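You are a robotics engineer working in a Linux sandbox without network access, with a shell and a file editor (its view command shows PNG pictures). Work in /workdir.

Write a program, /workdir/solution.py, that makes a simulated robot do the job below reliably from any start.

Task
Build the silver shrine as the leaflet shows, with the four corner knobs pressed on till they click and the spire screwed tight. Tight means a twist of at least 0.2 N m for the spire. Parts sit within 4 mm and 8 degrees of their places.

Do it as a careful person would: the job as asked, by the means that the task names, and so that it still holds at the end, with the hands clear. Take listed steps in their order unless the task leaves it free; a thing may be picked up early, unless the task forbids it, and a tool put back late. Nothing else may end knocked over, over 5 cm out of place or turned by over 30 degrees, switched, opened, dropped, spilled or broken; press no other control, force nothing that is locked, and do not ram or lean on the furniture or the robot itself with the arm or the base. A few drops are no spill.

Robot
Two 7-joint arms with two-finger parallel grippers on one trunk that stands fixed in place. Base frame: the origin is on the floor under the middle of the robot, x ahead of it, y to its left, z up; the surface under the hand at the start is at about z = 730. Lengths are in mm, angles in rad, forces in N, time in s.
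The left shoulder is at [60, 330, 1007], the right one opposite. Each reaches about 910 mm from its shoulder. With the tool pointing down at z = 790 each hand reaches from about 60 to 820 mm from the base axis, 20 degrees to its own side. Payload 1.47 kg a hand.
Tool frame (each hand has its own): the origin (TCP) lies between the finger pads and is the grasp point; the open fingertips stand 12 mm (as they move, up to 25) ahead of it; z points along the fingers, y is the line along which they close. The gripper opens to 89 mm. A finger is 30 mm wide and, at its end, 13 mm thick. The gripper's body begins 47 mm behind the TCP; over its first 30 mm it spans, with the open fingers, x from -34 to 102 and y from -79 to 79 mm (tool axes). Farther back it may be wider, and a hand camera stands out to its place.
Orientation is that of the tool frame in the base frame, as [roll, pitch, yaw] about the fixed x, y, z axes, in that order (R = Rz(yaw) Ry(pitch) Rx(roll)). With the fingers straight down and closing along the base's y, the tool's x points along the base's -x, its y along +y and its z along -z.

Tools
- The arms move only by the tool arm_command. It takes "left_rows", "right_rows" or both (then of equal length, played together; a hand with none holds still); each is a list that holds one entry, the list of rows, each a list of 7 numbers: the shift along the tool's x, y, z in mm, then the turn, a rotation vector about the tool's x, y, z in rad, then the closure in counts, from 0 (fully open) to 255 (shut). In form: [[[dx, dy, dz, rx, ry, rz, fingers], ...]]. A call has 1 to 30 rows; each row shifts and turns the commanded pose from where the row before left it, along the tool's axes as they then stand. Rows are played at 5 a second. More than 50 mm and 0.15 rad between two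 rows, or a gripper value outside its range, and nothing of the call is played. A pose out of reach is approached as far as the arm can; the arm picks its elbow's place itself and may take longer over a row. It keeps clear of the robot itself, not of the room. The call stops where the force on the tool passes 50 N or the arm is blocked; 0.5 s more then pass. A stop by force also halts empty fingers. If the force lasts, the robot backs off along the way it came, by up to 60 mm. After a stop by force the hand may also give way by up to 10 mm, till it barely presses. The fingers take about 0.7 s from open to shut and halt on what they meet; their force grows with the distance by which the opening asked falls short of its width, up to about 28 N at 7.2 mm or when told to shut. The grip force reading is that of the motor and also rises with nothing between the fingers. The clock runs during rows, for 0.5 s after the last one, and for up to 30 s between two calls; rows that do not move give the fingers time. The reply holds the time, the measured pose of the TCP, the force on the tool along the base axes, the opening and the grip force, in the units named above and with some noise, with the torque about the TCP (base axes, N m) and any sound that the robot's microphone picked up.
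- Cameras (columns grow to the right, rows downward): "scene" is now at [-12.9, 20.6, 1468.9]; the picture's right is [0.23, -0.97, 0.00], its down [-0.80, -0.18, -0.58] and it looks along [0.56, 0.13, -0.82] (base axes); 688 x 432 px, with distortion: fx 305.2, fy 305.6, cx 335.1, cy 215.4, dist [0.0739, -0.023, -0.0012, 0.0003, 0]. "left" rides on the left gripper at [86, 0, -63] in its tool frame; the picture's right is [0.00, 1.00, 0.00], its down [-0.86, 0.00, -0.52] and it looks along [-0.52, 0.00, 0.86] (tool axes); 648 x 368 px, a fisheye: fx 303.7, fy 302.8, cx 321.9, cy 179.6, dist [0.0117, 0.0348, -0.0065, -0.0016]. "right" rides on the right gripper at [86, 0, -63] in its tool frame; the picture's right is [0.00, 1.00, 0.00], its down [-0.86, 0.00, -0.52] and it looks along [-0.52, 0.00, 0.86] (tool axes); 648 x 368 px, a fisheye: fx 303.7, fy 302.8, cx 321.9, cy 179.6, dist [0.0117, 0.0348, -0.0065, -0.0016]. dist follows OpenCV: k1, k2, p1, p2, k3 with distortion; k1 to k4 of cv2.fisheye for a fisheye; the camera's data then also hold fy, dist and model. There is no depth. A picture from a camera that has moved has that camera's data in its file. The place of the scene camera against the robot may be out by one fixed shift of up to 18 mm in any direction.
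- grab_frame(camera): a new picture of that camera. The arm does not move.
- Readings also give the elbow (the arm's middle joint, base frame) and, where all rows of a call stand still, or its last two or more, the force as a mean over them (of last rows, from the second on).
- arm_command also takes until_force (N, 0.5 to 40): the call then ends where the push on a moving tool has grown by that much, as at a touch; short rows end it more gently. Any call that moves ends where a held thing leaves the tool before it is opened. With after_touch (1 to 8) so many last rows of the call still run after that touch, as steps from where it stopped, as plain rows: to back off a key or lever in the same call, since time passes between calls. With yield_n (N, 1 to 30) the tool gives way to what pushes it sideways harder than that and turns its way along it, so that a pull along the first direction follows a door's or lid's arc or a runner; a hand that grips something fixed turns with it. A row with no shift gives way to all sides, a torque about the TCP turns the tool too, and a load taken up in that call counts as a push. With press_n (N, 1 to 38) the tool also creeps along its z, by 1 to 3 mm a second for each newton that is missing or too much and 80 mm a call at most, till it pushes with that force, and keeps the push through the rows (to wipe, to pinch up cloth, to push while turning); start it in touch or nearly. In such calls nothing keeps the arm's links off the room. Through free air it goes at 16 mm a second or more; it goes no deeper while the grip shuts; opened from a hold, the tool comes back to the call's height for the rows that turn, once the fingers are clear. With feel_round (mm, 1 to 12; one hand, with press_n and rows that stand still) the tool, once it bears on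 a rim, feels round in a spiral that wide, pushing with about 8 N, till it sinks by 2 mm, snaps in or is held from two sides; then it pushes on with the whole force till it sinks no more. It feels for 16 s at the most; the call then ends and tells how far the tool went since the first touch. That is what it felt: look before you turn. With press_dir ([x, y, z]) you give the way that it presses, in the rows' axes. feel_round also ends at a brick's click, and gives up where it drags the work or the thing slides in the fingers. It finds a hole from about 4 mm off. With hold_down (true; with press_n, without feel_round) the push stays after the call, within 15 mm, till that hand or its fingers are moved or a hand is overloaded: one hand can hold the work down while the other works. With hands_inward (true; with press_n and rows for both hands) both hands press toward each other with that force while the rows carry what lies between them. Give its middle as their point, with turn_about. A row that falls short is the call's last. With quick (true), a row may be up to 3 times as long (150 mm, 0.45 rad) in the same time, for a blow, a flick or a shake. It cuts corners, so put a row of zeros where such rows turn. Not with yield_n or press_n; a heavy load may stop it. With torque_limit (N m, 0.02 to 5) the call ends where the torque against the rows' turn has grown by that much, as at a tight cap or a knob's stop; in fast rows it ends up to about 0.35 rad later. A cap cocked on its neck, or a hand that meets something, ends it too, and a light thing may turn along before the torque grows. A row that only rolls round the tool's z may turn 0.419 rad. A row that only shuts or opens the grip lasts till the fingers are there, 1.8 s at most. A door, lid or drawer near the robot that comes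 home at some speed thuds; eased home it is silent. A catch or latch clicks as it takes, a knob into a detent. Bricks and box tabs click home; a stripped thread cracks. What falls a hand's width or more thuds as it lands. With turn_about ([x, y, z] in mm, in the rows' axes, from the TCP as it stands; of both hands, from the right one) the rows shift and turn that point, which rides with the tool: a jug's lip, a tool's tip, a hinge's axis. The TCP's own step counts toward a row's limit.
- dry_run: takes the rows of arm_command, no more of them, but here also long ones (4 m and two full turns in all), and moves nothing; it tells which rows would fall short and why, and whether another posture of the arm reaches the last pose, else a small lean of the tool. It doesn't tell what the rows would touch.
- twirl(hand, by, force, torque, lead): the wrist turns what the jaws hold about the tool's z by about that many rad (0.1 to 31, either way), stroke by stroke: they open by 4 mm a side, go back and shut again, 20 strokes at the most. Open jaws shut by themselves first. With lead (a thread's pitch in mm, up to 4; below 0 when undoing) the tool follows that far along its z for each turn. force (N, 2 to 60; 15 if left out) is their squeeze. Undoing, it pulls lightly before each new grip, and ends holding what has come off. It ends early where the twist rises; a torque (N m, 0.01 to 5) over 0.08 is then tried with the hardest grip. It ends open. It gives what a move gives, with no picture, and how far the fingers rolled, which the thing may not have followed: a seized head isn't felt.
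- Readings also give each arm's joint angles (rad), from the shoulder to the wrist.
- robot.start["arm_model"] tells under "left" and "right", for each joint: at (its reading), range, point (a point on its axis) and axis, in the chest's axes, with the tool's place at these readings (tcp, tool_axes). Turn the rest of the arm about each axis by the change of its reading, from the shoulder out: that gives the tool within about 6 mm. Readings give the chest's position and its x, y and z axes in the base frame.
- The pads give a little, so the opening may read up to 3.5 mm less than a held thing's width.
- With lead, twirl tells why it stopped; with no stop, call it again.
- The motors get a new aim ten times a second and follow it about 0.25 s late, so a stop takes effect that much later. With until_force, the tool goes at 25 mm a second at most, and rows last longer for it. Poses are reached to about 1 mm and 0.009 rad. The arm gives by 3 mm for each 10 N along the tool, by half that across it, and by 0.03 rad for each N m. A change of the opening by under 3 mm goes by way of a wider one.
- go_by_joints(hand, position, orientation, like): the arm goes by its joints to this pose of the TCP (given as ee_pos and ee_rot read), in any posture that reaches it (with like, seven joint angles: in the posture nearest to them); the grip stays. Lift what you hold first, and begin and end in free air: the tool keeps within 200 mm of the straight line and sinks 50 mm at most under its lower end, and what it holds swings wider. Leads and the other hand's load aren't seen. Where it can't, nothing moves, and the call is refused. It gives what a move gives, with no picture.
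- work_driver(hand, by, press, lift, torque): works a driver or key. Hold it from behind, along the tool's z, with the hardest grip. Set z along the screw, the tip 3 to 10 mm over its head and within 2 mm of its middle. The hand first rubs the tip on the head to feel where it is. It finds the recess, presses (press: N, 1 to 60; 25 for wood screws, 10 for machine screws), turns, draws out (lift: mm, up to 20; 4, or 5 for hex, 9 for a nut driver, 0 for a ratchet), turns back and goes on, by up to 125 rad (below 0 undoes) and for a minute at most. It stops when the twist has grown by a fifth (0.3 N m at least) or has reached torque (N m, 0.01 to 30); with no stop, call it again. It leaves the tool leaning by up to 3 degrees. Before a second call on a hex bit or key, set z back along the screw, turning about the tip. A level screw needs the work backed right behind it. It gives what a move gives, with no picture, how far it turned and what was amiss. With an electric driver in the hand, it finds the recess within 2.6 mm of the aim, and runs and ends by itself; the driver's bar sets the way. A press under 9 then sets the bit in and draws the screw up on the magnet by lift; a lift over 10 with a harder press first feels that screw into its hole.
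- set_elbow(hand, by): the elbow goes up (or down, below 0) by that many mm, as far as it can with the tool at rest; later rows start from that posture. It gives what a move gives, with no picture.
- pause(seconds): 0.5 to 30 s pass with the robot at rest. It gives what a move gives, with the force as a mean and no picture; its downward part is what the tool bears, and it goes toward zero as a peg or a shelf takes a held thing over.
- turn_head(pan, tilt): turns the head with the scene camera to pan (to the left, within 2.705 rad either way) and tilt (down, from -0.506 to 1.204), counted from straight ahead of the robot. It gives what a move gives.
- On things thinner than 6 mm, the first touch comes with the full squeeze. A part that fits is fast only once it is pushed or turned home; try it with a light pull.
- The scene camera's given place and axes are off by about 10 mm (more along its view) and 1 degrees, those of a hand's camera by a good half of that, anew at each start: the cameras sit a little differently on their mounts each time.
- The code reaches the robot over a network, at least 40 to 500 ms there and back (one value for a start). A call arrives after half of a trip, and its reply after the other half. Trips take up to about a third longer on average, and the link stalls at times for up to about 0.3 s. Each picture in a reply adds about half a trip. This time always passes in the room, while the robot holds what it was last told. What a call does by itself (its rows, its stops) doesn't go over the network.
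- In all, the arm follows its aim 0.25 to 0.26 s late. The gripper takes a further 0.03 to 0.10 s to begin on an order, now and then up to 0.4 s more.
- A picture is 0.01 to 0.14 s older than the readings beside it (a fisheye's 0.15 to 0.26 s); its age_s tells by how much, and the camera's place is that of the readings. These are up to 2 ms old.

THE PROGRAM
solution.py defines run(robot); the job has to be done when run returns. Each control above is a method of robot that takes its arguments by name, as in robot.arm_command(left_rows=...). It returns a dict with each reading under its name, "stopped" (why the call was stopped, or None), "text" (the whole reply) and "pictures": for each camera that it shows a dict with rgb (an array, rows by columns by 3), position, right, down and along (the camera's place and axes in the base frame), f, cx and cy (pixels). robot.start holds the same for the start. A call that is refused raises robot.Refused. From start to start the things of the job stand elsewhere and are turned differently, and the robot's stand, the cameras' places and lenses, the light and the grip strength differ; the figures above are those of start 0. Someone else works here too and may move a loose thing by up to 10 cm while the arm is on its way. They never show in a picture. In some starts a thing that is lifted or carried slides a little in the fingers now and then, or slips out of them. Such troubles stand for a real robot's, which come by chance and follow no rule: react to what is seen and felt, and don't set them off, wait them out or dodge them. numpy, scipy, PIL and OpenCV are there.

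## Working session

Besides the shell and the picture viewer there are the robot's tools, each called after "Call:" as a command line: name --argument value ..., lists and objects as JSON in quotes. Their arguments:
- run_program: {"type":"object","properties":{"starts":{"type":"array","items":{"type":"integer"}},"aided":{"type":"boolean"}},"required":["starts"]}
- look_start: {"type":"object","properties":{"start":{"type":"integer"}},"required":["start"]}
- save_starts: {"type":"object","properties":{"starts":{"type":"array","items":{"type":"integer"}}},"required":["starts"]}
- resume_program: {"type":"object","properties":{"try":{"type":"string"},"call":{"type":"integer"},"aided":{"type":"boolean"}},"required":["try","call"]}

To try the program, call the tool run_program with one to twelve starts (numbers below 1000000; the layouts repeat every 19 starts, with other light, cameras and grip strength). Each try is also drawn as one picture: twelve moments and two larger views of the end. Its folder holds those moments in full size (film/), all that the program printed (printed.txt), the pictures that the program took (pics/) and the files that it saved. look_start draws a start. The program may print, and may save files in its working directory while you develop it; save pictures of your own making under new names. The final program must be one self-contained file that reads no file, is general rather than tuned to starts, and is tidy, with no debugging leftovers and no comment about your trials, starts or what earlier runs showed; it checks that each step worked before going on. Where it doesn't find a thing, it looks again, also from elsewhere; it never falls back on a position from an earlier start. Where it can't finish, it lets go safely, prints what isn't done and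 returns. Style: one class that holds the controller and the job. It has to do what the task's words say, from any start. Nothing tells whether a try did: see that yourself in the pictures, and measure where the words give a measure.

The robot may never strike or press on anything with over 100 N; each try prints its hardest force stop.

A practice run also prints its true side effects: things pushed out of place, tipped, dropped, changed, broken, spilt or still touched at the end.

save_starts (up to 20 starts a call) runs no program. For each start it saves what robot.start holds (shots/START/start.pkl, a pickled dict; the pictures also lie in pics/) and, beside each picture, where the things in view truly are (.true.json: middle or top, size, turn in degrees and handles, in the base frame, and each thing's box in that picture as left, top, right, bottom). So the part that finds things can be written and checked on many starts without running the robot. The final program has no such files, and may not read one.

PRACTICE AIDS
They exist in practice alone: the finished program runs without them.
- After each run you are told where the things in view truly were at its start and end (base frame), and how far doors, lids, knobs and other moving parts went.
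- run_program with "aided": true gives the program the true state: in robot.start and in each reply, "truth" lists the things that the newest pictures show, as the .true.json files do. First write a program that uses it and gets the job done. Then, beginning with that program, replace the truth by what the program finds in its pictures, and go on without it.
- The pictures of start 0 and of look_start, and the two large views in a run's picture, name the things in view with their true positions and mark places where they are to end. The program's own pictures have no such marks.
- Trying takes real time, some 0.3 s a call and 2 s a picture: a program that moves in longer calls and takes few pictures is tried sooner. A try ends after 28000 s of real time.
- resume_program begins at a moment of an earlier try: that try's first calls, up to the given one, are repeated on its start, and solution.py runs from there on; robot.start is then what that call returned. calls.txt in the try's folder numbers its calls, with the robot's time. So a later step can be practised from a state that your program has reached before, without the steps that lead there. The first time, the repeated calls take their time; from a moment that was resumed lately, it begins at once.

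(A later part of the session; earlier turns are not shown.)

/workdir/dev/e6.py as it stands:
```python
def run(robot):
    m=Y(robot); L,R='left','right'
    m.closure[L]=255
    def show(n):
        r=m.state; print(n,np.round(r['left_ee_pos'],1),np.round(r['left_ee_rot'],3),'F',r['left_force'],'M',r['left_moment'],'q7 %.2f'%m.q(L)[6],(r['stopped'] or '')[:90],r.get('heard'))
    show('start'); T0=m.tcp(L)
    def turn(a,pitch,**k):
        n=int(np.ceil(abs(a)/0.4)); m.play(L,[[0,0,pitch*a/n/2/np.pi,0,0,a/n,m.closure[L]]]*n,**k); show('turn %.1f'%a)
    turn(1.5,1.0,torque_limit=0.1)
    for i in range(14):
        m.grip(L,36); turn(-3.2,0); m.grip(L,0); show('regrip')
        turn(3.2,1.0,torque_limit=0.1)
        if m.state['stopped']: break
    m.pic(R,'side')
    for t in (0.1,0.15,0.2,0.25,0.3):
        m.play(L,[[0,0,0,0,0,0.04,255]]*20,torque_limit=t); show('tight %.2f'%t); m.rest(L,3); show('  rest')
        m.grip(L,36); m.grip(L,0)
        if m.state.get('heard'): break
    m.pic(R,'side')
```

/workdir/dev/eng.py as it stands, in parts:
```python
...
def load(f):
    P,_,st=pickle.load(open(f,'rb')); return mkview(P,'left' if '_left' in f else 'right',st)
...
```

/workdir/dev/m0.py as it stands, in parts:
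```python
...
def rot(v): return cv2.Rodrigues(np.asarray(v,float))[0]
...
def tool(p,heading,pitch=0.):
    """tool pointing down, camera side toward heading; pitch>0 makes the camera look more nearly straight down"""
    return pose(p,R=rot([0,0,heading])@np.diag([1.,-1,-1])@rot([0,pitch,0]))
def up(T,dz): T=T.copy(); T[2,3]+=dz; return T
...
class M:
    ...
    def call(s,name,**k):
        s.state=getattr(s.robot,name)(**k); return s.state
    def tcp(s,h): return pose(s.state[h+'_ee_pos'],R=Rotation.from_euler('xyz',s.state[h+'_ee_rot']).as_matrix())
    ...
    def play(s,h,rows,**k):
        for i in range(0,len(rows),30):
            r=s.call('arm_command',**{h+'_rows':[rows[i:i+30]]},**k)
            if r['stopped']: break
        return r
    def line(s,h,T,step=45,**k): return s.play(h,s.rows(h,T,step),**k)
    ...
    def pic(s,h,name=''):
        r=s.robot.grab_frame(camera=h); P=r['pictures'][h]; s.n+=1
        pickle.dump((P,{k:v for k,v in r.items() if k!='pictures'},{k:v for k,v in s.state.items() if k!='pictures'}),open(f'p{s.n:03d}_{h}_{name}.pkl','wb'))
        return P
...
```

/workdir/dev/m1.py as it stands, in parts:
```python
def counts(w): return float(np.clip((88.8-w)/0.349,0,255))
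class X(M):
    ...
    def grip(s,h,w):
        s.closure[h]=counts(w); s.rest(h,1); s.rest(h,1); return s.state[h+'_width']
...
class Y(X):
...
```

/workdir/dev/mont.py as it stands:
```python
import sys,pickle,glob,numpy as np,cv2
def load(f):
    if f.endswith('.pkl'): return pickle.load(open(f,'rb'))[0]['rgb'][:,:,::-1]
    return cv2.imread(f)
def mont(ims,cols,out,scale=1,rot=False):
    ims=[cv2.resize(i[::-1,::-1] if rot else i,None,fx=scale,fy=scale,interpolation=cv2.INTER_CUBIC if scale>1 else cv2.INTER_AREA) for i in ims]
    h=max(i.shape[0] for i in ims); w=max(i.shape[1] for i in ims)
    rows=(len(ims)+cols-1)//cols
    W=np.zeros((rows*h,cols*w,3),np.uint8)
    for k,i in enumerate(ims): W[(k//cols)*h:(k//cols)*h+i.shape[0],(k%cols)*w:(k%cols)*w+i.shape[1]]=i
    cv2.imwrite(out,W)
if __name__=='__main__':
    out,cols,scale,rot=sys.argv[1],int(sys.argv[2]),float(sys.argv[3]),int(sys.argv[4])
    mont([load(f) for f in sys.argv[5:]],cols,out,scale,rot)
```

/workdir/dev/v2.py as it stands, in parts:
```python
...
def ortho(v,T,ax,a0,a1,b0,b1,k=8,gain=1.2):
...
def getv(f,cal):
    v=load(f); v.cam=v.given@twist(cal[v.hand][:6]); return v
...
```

Call:
resume_program --try "013_start15" --call 778 --aided true

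```text
start 15: the program crashed; ended at 1024 s after 0 calls; force stops 0; side effects: sh spire is still touched; picture: runs/014_start15/film.png
truly, at the start (base frame, mm): shrine platform middle [342.0, 111.0, 763.0], turned -90.0 degrees; pillar middle [514.0, -43.0, 820.0], turned -90.0 degrees; pillar middle [515.0, -98.0, 820.0], turned -90.0 degrees; pillar middle [515.0, -153.0, 820.0], turned -90.0 degrees; pillar middle [515.0, -208.0, 820.0], turned -90.0 degrees; railing middle [334.0, -74.0, 772.0], turned -90.0 degrees; railing middle [335.0, -184.0, 772.0], turned -90.0 degrees; red arch middle [524.0, 67.0, 802.0], turned -90.0 degrees; lotus seat middle [472.0, 327.0, 768.0], turned -90.0 degrees; velvet cushion middle [538.0, 230.0, 754.0], turned 63.0 degrees; little vase middle [471.0, 165.0, 769.0], turned -90.0 degrees; little vase middle [525.0, 165.0, 769.0], turned -90.0 degrees; canopy middle [304.0, 311.0, 788.0], turned -173.0 degrees; shrine dome middle [462.0, 422.0, 766.0], turned -90.0 degrees; gable middle [414.0, -73.0, 778.0], turned -90.0 degrees; gable middle [415.0, -183.0, 778.0], turned -90.0 degrees
truly, at the end (base frame, mm): shrine platform middle [342.0, 112.0, 763.0], turned -90.0 degrees; pillar middle [404.0, 188.0, 836.0], turned -1.0 degrees; pillar middle [300.0, 186.0, 836.0], turned 1.0 degrees; pillar middle [406.0, 38.0, 836.0], turned 1.0 degrees; pillar middle [302.0, 36.0, 836.0], turned 1.0 degrees; railing middle [353.0, 187.0, 788.0], turned -180.0 degrees; railing middle [353.0, 37.0, 788.0], turned -180.0 degrees; red arch middle [405.0, 112.0, 818.0], turned -90.0 degrees; lotus seat middle [361.0, 112.0, 788.0], turned 89.0 degrees; velvet cushion middle [362.0, 111.0, 810.0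], turned -117.0 degrees; little vase middle [311.0, 148.0, 791.0], turned 91.0 degrees; little vase middle [311.0, 76.0, 791.0], turned 91.0 degrees; canopy middle [353.0, 112.0, 929.0], turned 92.0 degrees; shrine dome middle [353.0, 112.0, 943.0], turned -88.0 degrees; gable middle [414.0, -73.0, 778.0], turned -90.0 degrees; gable middle [298.0, 112.0, 922.0], turned -89.0 degrees
Traceback (most recent call last):
  File "solution.py", line 152, in run
    show('start');
    ~~~~^^^^^^^^^
  File "solution.py", line 150, in show
    r=m.state; print(n,np.round(r['left_ee_pos'],1),np.round(r['left_ee_rot'],3).tolist(),'F',r['left_force'],'M',r['left_moment'],'w',r['left_width'],r['left_grasp_force'],'q7 %.2f'%m.q(L)[6],r['t'],r['text'].split('head pan')[1][22:].replace('\n','; '))
                                                                                                                                                                                                        ~~~~~~~~~~~~~~~~~~~~~~~~~~~^^^
IndexError: list index out of range
```

```bash
cd /workdir && cat runs/014_start15/printed.txt | cut -c1-420 | head -8
```

```text
Traceback (most recent call last):
  File "solution.py", line 152, in run
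    show('start');
    ~~~~^^^^^^^^^
```

Call:
resume_program --try "013_start15" --call 777 --aided true

```text
start 15: the program ran to its end; ended at 1097 s after 20 calls; force stops 0; side effects: none; picture: runs/015_start15/film.png
truly, at the start (base frame, mm): shrine platform middle [342.0, 111.0, 763.0], turned -90.0 degrees; pillar middle [514.0, -43.0, 820.0], turned -90.0 degrees; pillar middle [515.0, -98.0, 820.0], turned -90.0 degrees; pillar middle [515.0, -153.0, 820.0], turned -90.0 degrees; pillar middle [515.0, -208.0, 820.0], turned -90.0 degrees; railing middle [334.0, -74.0, 772.0], turned -90.0 degrees; railing middle [335.0, -184.0, 772.0], turned -90.0 degrees; red arch middle [524.0, 67.0, 802.0], turned -90.0 degrees; lotus seat middle [472.0, 327.0, 768.0], turned -90.0 degrees; velvet cushion middle [538.0, 230.0, 754.0], turned 63.0 degrees; little vase middle [471.0, 165.0, 769.0], turned -90.0 degrees; little vase middle [525.0, 165.0, 769.0], turned -90.0 degrees; canopy middle [304.0, 311.0, 788.0], turned -173.0 degrees; shrine dome middle [462.0, 422.0, 766.0], turned -90.0 degrees; gable middle [414.0, -73.0, 778.0], turned -90.0 degrees; gable middle [415.0, -183.0, 778.0], turned -90.0 degrees
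truly, at the end (base frame, mm): shrine platform middle [342.0, 112.0, 763.0], turned -90.0 degrees; pillar middle [405.0, 187.0, 836.0], turned -2.0 degrees; pillar middle [301.0, 187.0, 836.0], turned 1.0 degrees; pillar middle [405.0, 37.0, 836.0], turned 0.0 degrees; pillar middle [301.0, 37.0, 836.0], turned -1.0 degrees; railing middle [353.0, 187.0, 788.0], turned -180.0 degrees; railing middle [353.0, 37.0, 788.0], turned -180.0 degrees; red arch middle [405.0, 112.0, 818.0], turned -90.0 degrees; lotus seat middle [361.0, 112.0, 788.0], turned 89.0 degrees; velvet cushion middle [362.0, 111.0, 810.0], turned -117.0 degrees; little vase middle [311.0, 148.0, 791.0], turned 91.0 degrees; little vase middle [311.0, 76.0, 791.0], turned 91.0 degrees; canopy middle [353.0, 112.0, 929.0], turned 89.0 degrees; shrine dome middle [353.0, 112.0, 943.0], turned -90.0 degrees; gable middle [414.0, -73.0, 778.0], turned -90.0 degrees; gable middle [298.0, 114.0, 922.0], turned -92.0 degrees
start [351.9 111.3 987.9] [3.14, 0.005, 0.548] F [-0.6, 0.0, 0.6] M [0.02, -0.03, -0.12] w 25.7 27.6 q7 1.15 1023.4 ; stopped in row 5 (left hand): the torque grew by the amount asked; the commanded pose is now the measured one
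set [352.9 112.2 992.1] [3.137, -0.003, 0.805] F [0.3, -0.5, -1.3] M [0.0, -0.01, 0.01] w 36.6 0.1 q7 1.39 1026.4 
[('shrine', [342.0, 112.0, 763.0], -90.0), ('canopy', [353.0, 112.0, 929.0], 91.0), ('shrine', [353.0, 112.0, 943.0], -89.0)]
twirl 0.10 [353.  112.2 992.6] [3.14, 0.005, 0.7] F [-0.9, 0.6, -1.2] M [0.01, -0.04, -0.02] w 38.4 0.2 q7 1.28 1037.7 ; fingers rolled: 0.035; strokes: 2; stopped: the twist at the wrist rose to the torque asked for
[('shrine', [342.0, 112.0, 763.0], -90.0), ('canopy', [353.0, 112.0, 929.0], 91.0), ('shrine', [353.0, 112.0, 943.0], -89.0)]
twirl 0.20 [352.8 111.8 991.6] [3.14, 0.005, 0.566] F [-0.2, -0.2, -0.2] M [-0.01, 0.0, 0.0] w 38.4 0.0 q7 1.15 1050.6 ; fingers rolled: 0.035; strokes: 2; stopped: the twist at the wrist rose to the torque asked for
[('shrine', [342.0, 112.0, 763.0], -90.0), ('canopy', [353.0, 112.0, 929.0], 90.0), ('shrine', [353.0, 112.0, 943.0], -90.0)]
twirl 0.25 [352.8 112.1 991.5] [3.138, 0.0, 0.67] F [-0.7, -0.6, -0.1] M [-0.01, -0.03, 0.02] w 38.4 0.1 q7 1.25 1066.0 ; fingers rolled: 0.663; strokes: 2; stopped: the twist at the wrist rose to the torque asked for
[('shrine', [342.0, 112.0, 763.0], -90.0), ('canopy', [353.0, 112.0, 929.0], 91.0), ('shrine', [353.0, 112.0, 943.0], -89.0)]
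twirl 0.30 [352.2 110.9 991.2] [-3.138, 0.0, -2.201] F [0.4, 0.4, -0.7] M [0.01, 0.04, 0.02] w 38.8 0.2 q7 -1.54 1076.7 ; fingers rolled: 3.002; strokes: 2
[('shrine', [342.0, 112.0, 763.0], -90.0), ('canopy', [353.0, 112.0, 929.0], 90.0), ('shrine', [353.0, 112.0, 943.0], -89.0)]
twirl 0.40 [352.6 111.5 990.3] [3.14, 0.003, -2.194] F [0.0, -0.2, -0.4] M [-0.02, 0.02, -0.02] w 38.8 0.0 q7 -1.55 1091.6 ; fingers rolled: 3.002; strokes: 2
[('shrine', [342.0, 112.0, 763.0], -90.0), ('canopy', [353.0, 112.0, 929.0], 89.0), ('shrine', [353.0, 112.0, 943.0], -90.0)]
```

```bash
cd /workdir && cat runs/015_start15/printed.txt | cut -c1-420 | head -8
```

```text
start [351.9 111.3 987.9] [3.14, 0.005, 0.548] F [-0.6, 0.0, 0.6] M [0.02, -0.03, -0.12] w 25.7 27.6 q7 1.15 1023.4 ; stopped in row 5 (left hand): the torque grew by the amount asked; the commanded pose is now the measured one
set [352.9 112.2 992.1] [3.137, -0.003, 0.805] F [0.3, -0.5, -1.3] M [0.0, -0.01, 0.01] w 36.6 0.1 q7 1.39 1026.4 
[('shrine', [342.0, 112.0, 763.0], -90.0), ('canopy', [353.0, 112.0, 929.0], 91.0), ('shrine', [353.0, 112.0, 943.0], -89.0)]
twirl 0.10 [353.  112.2 992.6] [3.14, 0.005, 0.7] F [-0.9, 0.6, -1.2] M [0.01, -0.04, -0.02] w 38.4 0.2 q7 1.28 1037.7 ; fingers rolled: 0.035; strokes: 2; stopped: the twist at the wrist rose to the torque asked for
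[('shrine', [342.0, 112.0, 763.0], -90.0), ('canopy', [353.0, 112.0, 929.0], 91.0), ('shrine', [353.0, 112.0, 943.0], -89.0)]
twirl 0.20 [352.8 111.8 991.6] [3.14, 0.005, 0.566] F [-0.2, -0.2, -0.2] M [-0.01, 0.0, 0.0] w 38.4 0.0 q7 1.15 1050.6 ; fingers rolled: 0.035; strokes: 2; stopped: the twist at the wrist rose to the torque asked for
[('shrine', [342.0, 112.0, 763.0], -90.0), ('canopy', [353.0, 112.0, 929.0], 90.0), ('shrine', [353.0, 112.0, 943.0], -90.0)]
twirl 0.25 [352.8 112.1 991.5] [3.138, 0.0, 0.67] F [-0.7, -0.6, -0.1] M [-0.01, -0.03, 0.02] w 38.4 0.1 q7 1.25 1066.0 ; fingers rolled: 0.663; strokes: 2; stopped: the twist at the wrist rose to the torque asked for
```

```bash
cd /workdir && cat > dev/e7.py <<'E'
def run(robot):
    m=Y(robot); L,R='left','right'
    m.closure[L]=255
    def show(n):
        r=m.state; print(n,np.round(r['left_ee_pos'],1),'yaw %.0f'%np.degrees(r['left_ee_rot'][2]),'F',r.get('left_mean force',r['left_force']),'M',r['left_moment'],'w',r['left_width'],r['left_grasp_force'],r['t'],r['text'].split('head pan')[1][22:].replace('\n','; ')[:120],tr())
    def tr(): return [(t['name'][:6],t['centre'][2],t['yaw']) for t in robot.grab_frame(camera='right')['truth'] if t['name'] in ('spire','canopy','shrine platform')]
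    m.line(R,up(m.tcp(R),110)); m.pic(R,'side')
    show('start')
    for i in range(16):
        m.play(L,[[0,0,0,0,0,0.05,255]]*2+[[0]*6+[255]]*2); show('step')
    m.grip(L,36); m.line(L,tool((352.4,111.6,991.5),0.8)); show('set')
    for t,f in ((0.25,60),(0.3,60),(0.4,60)):
        m.call('twirl',hand=L,by=1.5,force=f,torque=t,lead=1); show('twirl %.2f'%t)
        if m.state.get('heard'): break
        m.closure[L]=counts(38); m.line(L,tool((352.4,111.6,991.5),0.8))
    m.grip(L,0)
    for i in range(10):
        m.play(L,[[0,0,0,0,0,-0.025,255]]*2+[[0]*6+[255]]*2); show('undo')
E
cat dev/m0.py dev/m1.py dev/e7.py > solution.py
```

```text
(no output)
```

Call:
resume_program --try "013_start15" --call 777 --aided true

```text
start 15: the program ran to its end; ended at 1121 s after 70 calls; force stops 0; side effects: sh spire is still touched; picture: runs/016_start15/film.png
truly, at the start (base frame, mm): shrine platform middle [342.0, 111.0, 763.0], turned -90.0 degrees; pillar middle [514.0, -43.0, 820.0], turned -90.0 degrees; pillar middle [515.0, -98.0, 820.0], turned -90.0 degrees; pillar middle [515.0, -153.0, 820.0], turned -90.0 degrees; pillar middle [515.0, -208.0, 820.0], turned -90.0 degrees; railing middle [334.0, -74.0, 772.0], turned -90.0 degrees; railing middle [335.0, -184.0, 772.0], turned -90.0 degrees; red arch middle [524.0, 67.0, 802.0], turned -90.0 degrees; lotus seat middle [472.0, 327.0, 768.0], turned -90.0 degrees; velvet cushion middle [538.0, 230.0, 754.0], turned 63.0 degrees; little vase middle [471.0, 165.0, 769.0], turned -90.0 degrees; little vase middle [525.0, 165.0, 769.0], turned -90.0 degrees; canopy middle [304.0, 311.0, 788.0], turned -173.0 degrees; shrine dome middle [462.0, 422.0, 766.0], turned -90.0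 degrees; gable middle [414.0, -73.0, 778.0], turned -90.0 degrees; gable middle [415.0, -183.0, 778.0], turned -90.0 degrees
truly, at the end (base frame, mm): shrine platform middle [342.0, 112.0, 763.0], turned -90.0 degrees; pillar middle [300.0, 186.0, 836.0], turned 1.0 degrees; pillar middle [407.0, 38.0, 836.0], turned 1.0 degrees; pillar middle [302.0, 37.0, 836.0], turned 0.0 degrees; railing middle [353.0, 187.0, 788.0], turned -180.0 degrees; railing middle [353.0, 37.0, 788.0], turned -180.0 degrees; red arch middle [405.0, 112.0, 818.0], turned -90.0 degrees; lotus seat middle [361.0, 112.0, 788.0], turned 89.0 degrees; velvet cushion middle [362.0, 111.0, 810.0], turned -117.0 degrees; little vase middle [311.0, 148.0, 791.0], turned 91.0 degrees; little vase middle [311.0, 76.0, 791.0], turned 91.0 degrees; canopy middle [353.0, 112.0, 929.0], turned 92.0 degrees; shrine dome middle [352.0, 112.0, 943.0], turned -88.0 degrees; gable middle [414.0, -73.0, 778.0], turned -90.0 degrees; gable middle [297.0, 112.0, 922.0], turned -89.0 degrees; corner knob middle [302.0, 37.0, 913.0], turned 90.0 degrees
0.01, -0.01, 0.11] w 25.4 28.2 1052.0  [('shrine', 763.0, -90.0), ('canopy', 929.0, 89.0)]
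step [352.9 112.4 988.1] yaw -60 F [0.05, 0.15, 0.06] M [0.01, 0.0, 0.12] w 25.4 27.7 1053.6  [('shrine', 763.0, -90.0), ('canopy', 929.0, 89.0)]
set [351.2 111.6 989.8] yaw 46 F [0.2, 0.0, 0.5] M [-0.03, -0.02, 0.01] w 36.6 0.2 1059.2  [('shrine', 763.0, -90.0), ('canopy', 929.0, 89.0)]
twirl 0.25 [351.5 111.9 989.6] yaw 25 F [0.1, -0.1, -0.16] M [-0.01, 0.0, 0.0] w 38.5 0.0 1076.0 ; fingers rolled: 0.855; strokes: 2; stopped: the twist at the wrist rose to the torque asked for [('shrine', 763.0, -90.0), ('canopy', 929.0, 90.0)]
twirl 0.30 [352.4 111.7 991.2] yaw -40 F [0.12, 0.12, 0.07] M [-0.02, 0.0, 0.0] w 38.9 0.0 1086.0 ; fingers rolled: 1.501; strokes: 2 [('shrine', 763.0, -90.0), ('canopy', 929.0, 90.0)]
twirl 0.40 [351.8 112.6 991.5] yaw -40 F [0.03, -0.14, -0.12] M [0.03, 0.02, 0.01] w 38.9 0.0 1097.5 ; fingers rolled: 1.501; strokes: 2 [('shrine', 763.0, -90.0), ('canopy', 929.0, 90.0)]
undo [352.1 111.1 990.6] yaw 49 F [0.47, 0.11, -0.04] M [0.07, 0.06, -0.22] w 25.5 27.8 1104.1  [('shrine', 763.0, -90.0), ('canopy', 929.0, 91.0)]
undo [351.8 111.2 990.7] yaw 51 F [0.2, -0.08, -0.27] M [-0.03, -0.04, -0.11] w 25.5 28.0 1106.5  [('shrine', 763.0, -90.0), ('canopy', 929.0, 91.0)]
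undo [352.3 111.2 990.9] yaw 54 F [-0.6, -0.05, -3.03] M [0.0, -0.03, -0.13] w 25.5 28.4 1108.2  [('shrine', 763.0, -90.0), ('canopy', 929.0, 91.0)]
undo [352.5 111.  991. ] yaw 57 F [-0.38, -0.17, -0.57] M [0.04, 0.05, -0.11] w 25.5 27.8 1109.8  [('shrine', 763.0, -90.0), ('canopy', 929.0, 91.0)]
undo [352.4 111.  991.1] yaw 60 F [0.14, 0.64, -0.06] M [-0.01, -0.01, -0.12] w 25.1 28.2 1111.5  [('shrine', 763.0, -90.0), ('canopy', 929.0, 91.0)]
undo [352.4 111.  991.2] yaw 63 F [-0.15, -0.19, -0.11] M [-0.01, -0.01, -0.12] w 25.7 27.5 1113.1  [('shrine', 763.0, -90.0), ('canopy', 929.0, 91.0)]
undo [352.5 111.1 991.2] yaw 66 F [-0.2, -0.08, -0.42] M [0.03, -0.02, -0.16] w 25.7 28.0 1114.7  [('shrine', 763.0, -90.0), ('canopy', 929.0, 92.0)]
undo [352.4 111.1 991.3] yaw 68 F [-0.11, 0.14, -0.1] M [-0.05, -0.02, -0.16] w 25.7 28.1 1116.4  [('shrine', 763.0, -90.0), ('canopy', 929.0, 92.0)]
undo [352.3 111.3 991.4] yaw 72 F [-0.15, -0.36, 0.03] M [-0.06, 0.03, -0.13] w 25.7 28.5 1118.8  [('shrine', 763.0, -90.0), ('canopy', 929.0, 92.0)]
undo [352.4 111.7 991.3] yaw 74 F [0.08, -0.16, 2.57] M [-0.03, 0.01, -0.17] w 25.3 27.9 1120.4  [('shrine', 763.0, -90.0), ('canopy', 929.0, 92.0)]
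```

```bash
cd /workdir && cat runs/016_start15/printed.txt | cut -c1-260 | head -22
```

```text
start [351.9 111.5 987.8] yaw 32 F [0.1, -0.5, 0.3] M [-0.03, 0.01, -0.08] w 25.7 28.2 1025.3  [('shrine', 763.0, -90.0), ('canopy', 929.0, 92.0)]
step [352.1 111.7 987.9] yaw 26 F [-0.05, -0.16, -0.29] M [-0.01, -0.01, 0.08] w 25.7 27.8 1027.2  [('shrine', 763.0, -90.0), ('canopy', 929.0, 89.0)]
step [351.9 111.8 987.9] yaw 21 F [0.13, -0.14, 0.09] M [-0.02, -0.04, 0.11] w 25.7 28.1 1029.6  [('shrine', 763.0, -90.0), ('canopy', 929.0, 89.0)]
step [352.3 112.1 988.2] yaw 15 F [0.11, -0.68, -0.41] M [-0.05, 0.0, 0.25] w 25.1 28.0 1031.3  [('shrine', 763.0, -90.0), ('canopy', 929.0, 88.0)]
step [352.3 112.1 988.4] yaw 9 F [-0.03, -0.34, 0.23] M [0.03, 0.0, 0.13] w 25.7 27.8 1032.9  [('shrine', 763.0, -90.0), ('canopy', 929.0, 89.0)]
step [352.2 112.1 988.5] yaw 3 F [0.49, -0.05, -0.09] M [0.02, 0.0, 0.17] w 25.7 27.9 1034.5  [('shrine', 763.0, -90.0), ('canopy', 929.0, 89.0)]
step [352.4 112.  988.5] yaw -3 F [-0.24, 0.45, 0.4] M [0.04, 0.05, 0.16] w 25.7 27.9 1037.0  [('shrine', 763.0, -90.0), ('canopy', 929.0, 89.0)]
step [351.9 112.1 988.4] yaw -8 F [-0.21, 0.52, 1.57] M [0.08, -0.01, 0.18] w 25.7 27.7 1038.6  [('shrine', 763.0, -90.0), ('canopy', 929.0, 89.0)]
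step [352.3 112.3 988.3] yaw -14 F [0.36, 0.37, 0.15] M [-0.02, 0.01, 0.12] w 25.2 27.9 1040.3  [('shrine', 763.0, -90.0), ('canopy', 929.0, 89.0)]
step [352.2 112.4 988.3] yaw -20 F [0.06, 0.83, 0.42] M [-0.01, 0.02, 0.1] w 25.5 28.2 1041.9  [('shrine', 763.0, -90.0), ('canopy', 929.0, 88.0)]
step [352.6 112.1 988.3] yaw -25 F [0.01, 0.94, -0.2] M [0.02, 0.0, 0.22] w 25.5 27.9 1043.5  [('shrine', 763.0, -90.0), ('canopy', 929.0, 89.0)]
step [352.4 111.8 988.3] yaw -31 F [0.66, 2.3, 0.03] M [-0.01, 0.0, 0.26] w 25.5 28.0 1045.2  [('shrine', 763.0, -90.0), ('canopy', 929.0, 89.0)]
step [352.4 112.2 988.2] yaw -37 F [0.35, 0.8, -0.1] M [0.01, -0.01, 0.16] w 25.7 28.1 1046.8  [('shrine', 763.0, -90.0), ('canopy', 929.0, 89.0)]
step [352.5 112.4 988.2] yaw -43 F [0.06, 0.02, -0.18] M [-0.03, 0.0, 0.09] w 25.7 27.7 1048.6  [('shrine', 763.0, -90.0), ('canopy', 929.0, 89.0)]
step [352.2 112.  988.2] yaw -48 F [0.85, 1.77, -0.21] M [0.0, -0.04, 0.12] w 25.1 27.9 1050.3  [('shrine', 763.0, -90.0), ('canopy', 929.0, 89.0)]
step [352.8 112.1 988.2] yaw -54 F [0.43, 0.65, -0.06] M [-0.01, -0.01, 0.11] w 25.4 28.2 1052.0  [('shrine', 763.0, -90.0), ('canopy', 929.0, 89.0)]
step [352.9 112.4 988.1] yaw -60 F [0.05, 0.15, 0.06] M [0.01, 0.0, 0.12] w 25.4 27.7 1053.6  [('shrine', 763.0, -90.0), ('canopy', 929.0, 89.0)]
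set [351.2 111.6 989.8] yaw 46 F [0.2, 0.0, 0.5] M [-0.03, -0.02, 0.01] w 36.6 0.2 1059.2  [('shrine', 763.0, -90.0), ('canopy', 929.0, 89.0)]
twirl 0.25 [351.5 111.9 989.6] yaw 25 F [0.1, -0.1, -0.16] M [-0.01, 0.0, 0.0] w 38.5 0.0 1076.0 ; fingers rolled: 0.855; strokes: 2; stopped: the twist at the wrist rose to the torque asked for [('shrine', 763.0, -90.0), ('canopy', 929.0, 90.0)]
twirl 0.30 [352.4 111.7 991.2] yaw -40 F [0.12, 0.12, 0.07] M [-0.02, 0.0, 0.0] w 38.9 0.0 1086.0 ; fingers rolled: 1.501; strokes: 2 [('shrine', 763.0, -90.0), ('canopy', 929.0, 90.0)]
twirl 0.40 [351.8 112.6 991.5] yaw -40 F [0.03, -0.14, -0.12] M [0.03, 0.02, 0.01] w 38.9 0.0 1097.5 ; fingers rolled: 1.501; strokes: 2 [('shrine', 763.0, -90.0), ('canopy', 929.0, 90.0)]
undo [352.1 111.1 990.6] yaw 49 F [0.47, 0.11, -0.04] M [0.07, 0.06, -0.22] w 25.5 27.8 1104.1  [('shrine', 763.0, -90.0), ('canopy', 929.0, 91.0)]
```

```bash
cd /workdir && cat > dev/e7.py <<'E'
def run(robot):
    m=Y(robot); L,R='left','right'
    m.closure[L]=255
    def show(n):
        r=m.state; print(n,np.round(r['left_ee_pos'],1),'yaw %.0f'%np.degrees(r['left_ee_rot'][2]),'M',r['left_moment'][2],'w',r['left_width'],r['text'].split('head pan')[1][22:].replace('\n','; ')[:120],tr())
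    def tr(): 
        t=robot.grab_frame(camera='right')['truth']
        return len(t),[(t['name'][:6],t['centre'][2],t['yaw']) for t in t if t['name'] in ('spire','canopy')]
    m.line(R,up(m.tcp(R),60)); T=m.tcp(R); T[:3,:3]=rot([0.45,0,0])@T[:3,:3]; m.line(R,T); m.pic(R,'side')
    show('start')
    for i in range(22):
        m.play(L,[[0,0,0,0,0,0.04,255]]); show('step')
    m.grip(L,36); m.line(L,tool((352.4,111.6,991.5),0.8)); show('set')
    for t,f in ((0.25,60),(0.3,60)):
        m.call('twirl',hand=L,by=1.5,force=f,torque=t,lead=1); show('twirl %.2f'%t)
        if m.state.get('heard'): break
        m.closure[L]=counts(38); m.line(L,tool((352.4,111.6,991.5),0.8))
    m.grip(L,0)
    m.play(L,[[0,0,0,0,0,0.4,255]]*5); show('fast')
    for i in range(10):
        m.play(L,[[0,0,0,0,0,-0.06,255]]); show('undo')
E
cat dev/m0.py dev/m1.py dev/e7.py > solution.py
```

```text
(no output)
```

Call:
resume_program --try "013_start15" --call 777 --aided true

```text
start 15: the program ran to its end; ended at 1096 s after 82 calls; force stops 0; side effects: sh spire is still touched; picture: runs/017_start15/film.png
truly, at the start (base frame, mm): shrine platform middle [342.0, 111.0, 763.0], turned -90.0 degrees; pillar middle [514.0, -43.0, 820.0], turned -90.0 degrees; pillar middle [515.0, -98.0, 820.0], turned -90.0 degrees; pillar middle [515.0, -153.0, 820.0], turned -90.0 degrees; pillar middle [515.0, -208.0, 820.0], turned -90.0 degrees; railing middle [334.0, -74.0, 772.0], turned -90.0 degrees; railing middle [335.0, -184.0, 772.0], turned -90.0 degrees; red arch middle [524.0, 67.0, 802.0], turned -90.0 degrees; lotus seat middle [472.0, 327.0, 768.0], turned -90.0 degrees; velvet cushion middle [538.0, 230.0, 754.0], turned 63.0 degrees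; little vase middle [471.0, 165.0, 769.0], turned -90.0 degrees; little vase middle [525.0, 165.0, 769.0], turned -90.0 degrees; canopy middle [304.0, 311.0, 788.0], turned -173.0 degrees; shrine dome middle [462.0, 422.0, 766.0], turned -90.0 degrees; gable middle [414.0, -73.0, 778.0], turned -90.0 degrees; gable middle [415.0, -183.0, 778.0], turned -90.0 degrees
truly, at the end (base frame, mm): shrine platform middle [342.0, 112.0, 763.0], turned -90.0 degrees; pillar middle [299.0, 186.0, 836.0], turned 0.0 degrees; pillar middle [406.0, 38.0, 836.0], turned 1.0 degrees; pillar middle [302.0, 36.0, 836.0], turned -1.0 degrees; railing middle [353.0, 187.0, 788.0], turned -180.0 degrees; red arch middle [405.0, 112.0, 818.0], turned -90.0 degrees; lotus seat middle [361.0, 112.0, 788.0], turned 89.0 degrees; velvet cushion middle [362.0, 111.0, 810.0], turned -117.0 degrees; little vase middle [311.0, 148.0, 791.0], turned 91.0 degrees; little vase middle [311.0, 76.0, 791.0], turned 91.0 degrees; canopy middle [352.0, 112.0, 929.0], turned 92.0 degrees; shrine dome middle [352.0, 111.0, 943.0], turned -88.0 degrees; gable middle [414.0, -73.0, 778.0], turned -90.0 degrees; gable middle [297.0, 111.0, 922.0], turned -89.0 degrees; corner knob middle [302.0, 36.0, 913.0], turned 89.0 degrees; corner knob middle [406.0, 38.0, 913.0], turned 67.0 degrees
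26 w 25.2  (16, [('canopy', 929.0, 89.0)])
step [352.3 111.7 987.9] yaw 14 M 0.2 w 25.8  (16, [('canopy', 929.0, 89.0)])
step [352.3 111.7 987.9] yaw 11 M 0.22 w 25.8  (16, [('canopy', 929.0, 89.0)])
step [352.5 111.1 988. ] yaw 9 M 0.21 w 25.8  (16, [('canopy', 929.0, 89.0)])
step [352.2 111.3 988. ] yaw 7 M 0.19 w 25.8  (16, [('canopy', 929.0, 89.0)])
step [352.3 111.4 988. ] yaw 4 M 0.13 w 25.8  (16, [('canopy', 929.0, 89.0)])
step [352.3 111.4 988. ] yaw 2 M 0.19 w 25.2  (16, [('canopy', 929.0, 89.0)])
step [352.3 111.4 988. ] yaw -0 M 0.13 w 25.2  (16, [('canopy', 929.0, 89.0)])
step [352.4 111.5 988. ] yaw -2 M 0.2 w 25.6  (16, [('canopy', 929.0, 89.0)])
step [352.3 111.5 988. ] yaw -5 M 0.19 w 25.6  (16, [('canopy', 929.0, 89.0)])
step [352.4 111.6 987.9] yaw -7 M 0.21 w 25.6  (16, [('canopy', 929.0, 89.0)])
step [352.5 111.6 987.9] yaw -10 M 0.22 w 25.6  (16, [('canopy', 929.0, 89.0)])
step [352.6 111.6 987.9] yaw -12 M 0.15 w 25.6  (16, [('canopy', 929.0, 89.0)])
step [352.6 111.7 987.9] yaw -14 M 0.17 w 25.1  (16, [('canopy', 929.0, 89.0)])
step [352.6 111.6 987.9] yaw -16 M 0.17 w 25.1  (16, [('canopy', 929.0, 89.0)])
step [352.7 111.4 987.9] yaw -19 M 0.18 w 25.6  (16, [('canopy', 929.0, 89.0)])
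set [351.5 112.5 990.9] yaw 46 M -0.02 w 36.1  (16, [('canopy', 929.0, 90.0)])
twirl 0.25 [351.7 112.3 991.1] yaw 36 M -0.01 w 38.3 ; fingers rolled: 0.663; strokes: 2; stopped: the twist at the wrist rose to the torque asked for (16, [('canopy', 929.0, 91.0)])
twirl 0.30 [352.7 111.5 991.9] yaw -40 M 0.03 w 39.0 ; fingers rolled: 1.501; strokes: 2 (16, [('canopy', 929.0, 89.0)])
fast [353.  111.3 991.8] yaw -69 M 0.14 w 25.7  (16, [('canopy', 929.0, 89.0)])
undo [352.3 111.3 991.8] yaw -66 M -0.18 w 25.7  (16, [('canopy', 929.0, 92.0)])
undo [352.4 111.4 991.8] yaw -62 M -0.17 w 25.7  (16, [('canopy', 929.0, 92.0)])
undo [353.2 111.5 991.8] yaw -59 M -0.17 w 25.2  (16, [('canopy', 929.0, 92.0)])
undo [353.2 111.5 991.8] yaw -56 M -0.21 w 25.4  (16, [('canopy', 929.0, 92.0)])
undo [352.5 111.4 991.7] yaw -52 M -0.16 w 25.4  (16, [('canopy', 929.0, 92.0)])
undo [352.9 111.3 991.7] yaw -48 M -0.17 w 25.4  (16, [('canopy', 929.0, 92.0)])
undo [352.9 111.3 991.6] yaw -45 M -0.23 w 25.2  (16, [('canopy', 929.0, 92.0)])
undo [352.8 111.5 991.6] yaw -42 M -0.19 w 25.2  (16, [('canopy', 929.0, 92.0)])
undo [352.9 111.5 991.6] yaw -39 M -0.19 w 25.6  (16, [('canopy', 929.0, 92.0)])
undo [352.5 110.7 991.5] yaw -35 M -0.15 w 25.6  (16, [('canopy', 929.0, 92.0)])
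```

```bash
cd /workdir && cat runs/017_start15/printed.txt | cut -c1-260 | head -24
```

```text
start [351.9 111.4 987.8] yaw 32 M -0.08 w 25.7  (16, [('canopy', 929.0, 92.0)])
step [352.  111.5 987.8] yaw 30 M 0.12 w 25.7  (16, [('canopy', 929.0, 90.0)])
step [352.  111.4 987.9] yaw 27 M 0.17 w 25.7  (16, [('canopy', 929.0, 90.0)])
step [351.9 111.4 987.9] yaw 25 M 0.15 w 25.7  (16, [('canopy', 929.0, 89.0)])
step [351.8 111.3 987.9] yaw 23 M 0.16 w 25.7  (16, [('canopy', 929.0, 89.0)])
step [351.8 111.4 987.9] yaw 21 M 0.18 w 25.7  (16, [('canopy', 929.0, 89.0)])
step [351.8 111.4 987.9] yaw 18 M 0.21 w 25.2  (16, [('canopy', 929.0, 89.0)])
step [352.4 111.6 988. ] yaw 16 M 0.26 w 25.2  (16, [('canopy', 929.0, 89.0)])
step [352.3 111.7 987.9] yaw 14 M 0.2 w 25.8  (16, [('canopy', 929.0, 89.0)])
step [352.3 111.7 987.9] yaw 11 M 0.22 w 25.8  (16, [('canopy', 929.0, 89.0)])
step [352.5 111.1 988. ] yaw 9 M 0.21 w 25.8  (16, [('canopy', 929.0, 89.0)])
step [352.2 111.3 988. ] yaw 7 M 0.19 w 25.8  (16, [('canopy', 929.0, 89.0)])
step [352.3 111.4 988. ] yaw 4 M 0.13 w 25.8  (16, [('canopy', 929.0, 89.0)])
step [352.3 111.4 988. ] yaw 2 M 0.19 w 25.2  (16, [('canopy', 929.0, 89.0)])
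step [352.3 111.4 988. ] yaw -0 M 0.13 w 25.2  (16, [('canopy', 929.0, 89.0)])
step [352.4 111.5 988. ] yaw -2 M 0.2 w 25.6  (16, [('canopy', 929.0, 89.0)])
step [352.3 111.5 988. ] yaw -5 M 0.19 w 25.6  (16, [('canopy', 929.0, 89.0)])
step [352.4 111.6 987.9] yaw -7 M 0.21 w 25.6  (16, [('canopy', 929.0, 89.0)])
step [352.5 111.6 987.9] yaw -10 M 0.22 w 25.6  (16, [('canopy', 929.0, 89.0)])
step [352.6 111.6 987.9] yaw -12 M 0.15 w 25.6  (16, [('canopy', 929.0, 89.0)])
step [352.6 111.7 987.9] yaw -14 M 0.17 w 25.1  (16, [('canopy', 929.0, 89.0)])
step [352.6 111.6 987.9] yaw -16 M 0.17 w 25.1  (16, [('canopy', 929.0, 89.0)])
step [352.7 111.4 987.9] yaw -19 M 0.18 w 25.6  (16, [('canopy', 929.0, 89.0)])
set [351.5 112.5 990.9] yaw 46 M -0.02 w 36.1  (16, [('canopy', 929.0, 90.0)])
```

```bash
cd /workdir && python3 - <<'E'
s=open('dev/e7.py').read()
s=s.replace("m.line(R,up(m.tcp(R),60));","robot.turn_head(pan=-2,tilt=0); robot.grab_frame(camera='scene'); robot.grab_frame(camera='left'); m.line(R,up(m.tcp(R),60));").replace("range(22)","range(14)").replace("range(10)","range(6)")
open('dev/e7.py','w').write(s)
E
cat dev/m0.py dev/m1.py dev/e7.py > solution.py; python3 dev/mont.py /tmp/a.png 1 1 1 runs/017_start15/*side.pkl
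```

```text
(no output)
```

Call:
resume_program --try "013_start15" --call 777 --aided true

```text
start 15: the program ran to its end; ended at 1091 s after 61 calls; force stops 0; side effects: sh spire is still touched; picture: runs/018_start15/film.png
truly, at the start (base frame, mm): shrine platform middle [342.0, 111.0, 763.0], turned -90.0 degrees; pillar middle [514.0, -43.0, 820.0], turned -90.0 degrees; pillar middle [515.0, -98.0, 820.0], turned -90.0 degrees; pillar middle [515.0, -153.0, 820.0], turned -90.0 degrees; pillar middle [515.0, -208.0, 820.0], turned -90.0 degrees; railing middle [334.0, -74.0, 772.0], turned -90.0 degrees; railing middle [335.0, -184.0, 772.0], turned -90.0 degrees; red arch middle [524.0, 67.0, 802.0], turned -90.0 degrees; lotus seat middle [472.0, 327.0, 768.0], turned -90.0 degrees; velvet cushion middle [538.0, 230.0, 754.0], turned 63.0 degrees; little vase middle [471.0, 165.0, 769.0], turned -90.0 degrees; little vase middle [525.0, 165.0, 769.0], turned -90.0 degrees; canopy middle [304.0, 311.0, 788.0], turned -173.0 degrees; shrine dome middle [462.0, 422.0, 766.0], turned -90.0 degrees; gable middle [414.0, -73.0, 778.0], turned -90.0 degrees; gable middle [415.0, -183.0, 778.0], turned -90.0 degrees
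truly, at the end (base frame, mm): shrine platform middle [342.0, 112.0, 763.0], turned -90.0 degrees; pillar middle [402.0, 188.0, 836.0], turned 1.0 degrees; pillar middle [406.0, 38.0, 836.0], turned 1.0 degrees; pillar middle [302.0, 36.0, 836.0], turned 1.0 degrees; red arch middle [405.0, 112.0, 818.0], turned -90.0 degrees; lotus seat middle [361.0, 112.0, 788.0], turned 89.0 degrees; velvet cushion middle [362.0, 111.0, 810.0], turned -117.0 degrees; little vase middle [311.0, 148.0, 791.0], turned 91.0 degrees; canopy middle [351.0, 112.0, 929.0], turned 93.0 degrees; shrine dome middle [351.0, 111.0, 944.0], turned -87.0 degrees; gable middle [414.0, -73.0, 778.0], turned -90.0 degrees; gable middle [296.0, 110.0, 923.0], turned -88.0 degrees; corner knob middle [303.0, 35.0, 913.0], turned 91.0 degrees; corner knob middle [407.0, 39.0, 913.0], turned 69.0 degrees; corner knob middle [400.0, 189.0, 914.0], turned -177.0 degrees; corner knob middle [294.0, 184.0, 914.0], turned 83.0 degrees
.16 w 25.7  (16, [('canopy', 929.0, 90.0), ('spire', 985.0, 62.0)])
step [352.3 111.7 987.9] yaw 25 M 0.18 w 25.7  (16, [('canopy', 929.0, 90.0), ('spire', 985.0, 60.0)])
step [352.2 111.9 988. ] yaw 23 M 0.16 w 25.7  (16, [('canopy', 929.0, 90.0), ('spire', 985.0, 58.0)])
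step [352.2 112.  988. ] yaw 21 M 0.16 w 25.7  (16, [('canopy', 929.0, 90.0), ('spire', 985.0, 56.0)])
step [351.7 111.2 988. ] yaw 18 M 0.17 w 25.5  (16, [('canopy', 929.0, 89.0), ('spire', 985.0, 55.0)])
step [351.7 111.5 988. ] yaw 16 M 0.24 w 25.5  (16, [('canopy', 929.0, 89.0), ('spire', 985.0, 55.0)])
step [352.4 111.5 987.8] yaw 14 M 0.19 w 25.5  (16, [('canopy', 929.0, 89.0), ('spire', 985.0, 54.0)])
step [352.6 111.5 987.9] yaw 12 M 0.19 w 25.5 ard: pop (16, [('canopy', 929.0, 89.0), ('spire', 985.0, 54.0)])
step [352.5 111.6 987.9] yaw 9 M 0.23 w 25.5  (16, [('canopy', 929.0, 89.0), ('spire', 985.0, 53.0)])
step [352.3 111.5 987.9] yaw 7 M 0.16 w 25.5  (16, [('canopy', 929.0, 89.0), ('spire', 985.0, 53.0)])
step [352.6 111.5 987.8] yaw 4 M 0.13 w 25.5 ard: snap (16, [('canopy', 929.0, 89.0), ('spire', 985.0, 53.0)])
step [352.3 111.8 987.7] yaw 2 M 0.12 w 25.1  (16, [('canopy', 929.0, 89.0), ('spire', 985.0, 53.0)])
step [352.3 111.8 987.7] yaw -0 M 0.14 w 25.1  (16, [('canopy', 929.0, 89.0), ('spire', 985.0, 53.0)])
set [351.6 111.2 991.1] yaw 46 M -0.02 w 36.3  (16, [('canopy', 929.0, 90.0), ('spire', 985.0, 54.0)])
twirl 0.25 [351.3 111.2 990.7] yaw 15 M 0.02 w 38.8 ngers rolled: 0.838; strokes: 2; stopped: the twist at the wrist rose to the torque asked for (16, [('canopy', 929.0, 90.0), ('spire', 985.0, 53.0)])
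twirl 0.30 [353.2 111.7 991.7] yaw -40 M -0.01 w 38.8 ngers rolled: 1.501; strokes: 2 (16, [('canopy', 929.0, 90.0), ('spire', 985.0, 52.0)])
fast [352.5 111.7 991.2] yaw -68 M 0.2 w 25.5 ard: pop (16, [('canopy', 929.0, 88.0), ('spire', 985.0, 49.0)])
undo [352.5 111.7 990.8] yaw -66 M -0.16 w 25.5  (16, [('canopy', 929.0, 90.0), ('spire', 985.0, 51.0)])
undo [352.8 111.8 990.8] yaw -62 M -0.17 w 25.2  (16, [('canopy', 929.0, 91.0), ('spire', 985.0, 52.0)])
undo [351.9 111.6 991.1] yaw -59 M -0.16 w 25.2 ard: pop, snap, pop (16, [('canopy', 929.0, 92.0), ('spire', 985.0, 53.0)])
undo [351.6 111.2 991.4] yaw -55 M -0.17 w 25.8  (16, [('canopy', 929.0, 93.0), ('spire', 986.0, 55.0)])
undo [351.5 111.1 991.4] yaw -52 M -0.19 w 25.8  (16, [('canopy', 929.0, 93.0), ('spire', 986.0, 55.0)])
undo [351.9 110.9 991.5] yaw -48 M -0.18 w 25.8  (16, [('canopy', 929.0, 93.0)])
```

```bash
cd /workdir && cat runs/018_start15/printed.txt | cut -c1-260 | head -8
```

```text
start [351.9 111.4 987.7] yaw 32 M -0.06 w 25.7  (16, [('canopy', 929.0, 91.0), ('spire', 985.0, 66.0)])
step [352.3 111.6 987.9] yaw 30 M 0.07 w 25.7  (16, [('canopy', 929.0, 90.0), ('spire', 985.0, 64.0)])
step [352.3 111.6 987.9] yaw 28 M 0.16 w 25.7  (16, [('canopy', 929.0, 90.0), ('spire', 985.0, 62.0)])
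step [352.3 111.7 987.9] yaw 25 M 0.18 w 25.7  (16, [('canopy', 929.0, 90.0), ('spire', 985.0, 60.0)])
step [352.2 111.9 988. ] yaw 23 M 0.16 w 25.7  (16, [('canopy', 929.0, 90.0), ('spire', 985.0, 58.0)])
step [352.2 112.  988. ] yaw 21 M 0.16 w 25.7  (16, [('canopy', 929.0, 90.0), ('spire', 985.0, 56.0)])
step [351.7 111.2 988. ] yaw 18 M 0.17 w 25.5  (16, [('canopy', 929.0, 89.0), ('spire', 985.0, 55.0)])
step [351.7 111.5 988. ] yaw 16 M 0.24 w 25.5  (16, [('canopy', 929.0, 89.0), ('spire', 985.0, 55.0)])
```

```bash
cd /workdir && cat > dev/v3.py <<'E'
import sys; sys.path.insert(0,'dev')
from v2 import *
cal=pickle.load(open('data/cale1.pkl','rb')); ims=[]
for f,ax,box_,k in [('runs/011_start15/p004_left_knob-side.pkl',1,(-20,20,-12,35),12),(glob.glob('runs/009_start15/*rail-side.pkl')[0],0,(-45,45,-10,55),8),('runs/012_start15/p021_right_side.pkl',0,(-90,130,-170,60),3),('data/e1/p033_right_dome-side.pkl',1,(-90,90,-110,30),3.5)]:
    v=getv(f,cal); T=tcp(v.state,'left' if v.hand=='right' else 'right')
    if ax==0 and 'p021' in f: print(T)
    ims.append(ortho(v,T,(ax,2),*box_,k=k))
mont(ims,2,'/tmp/a.png')
E
python3 dev/v3.py
```

```text
[[  1.   -0.   -0.  352.2]
 [ -0.   -1.   -0.  111.6]
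 [  0.    0.   -1.  996.4]
 [  0.    0.    0.    1. ]]
```

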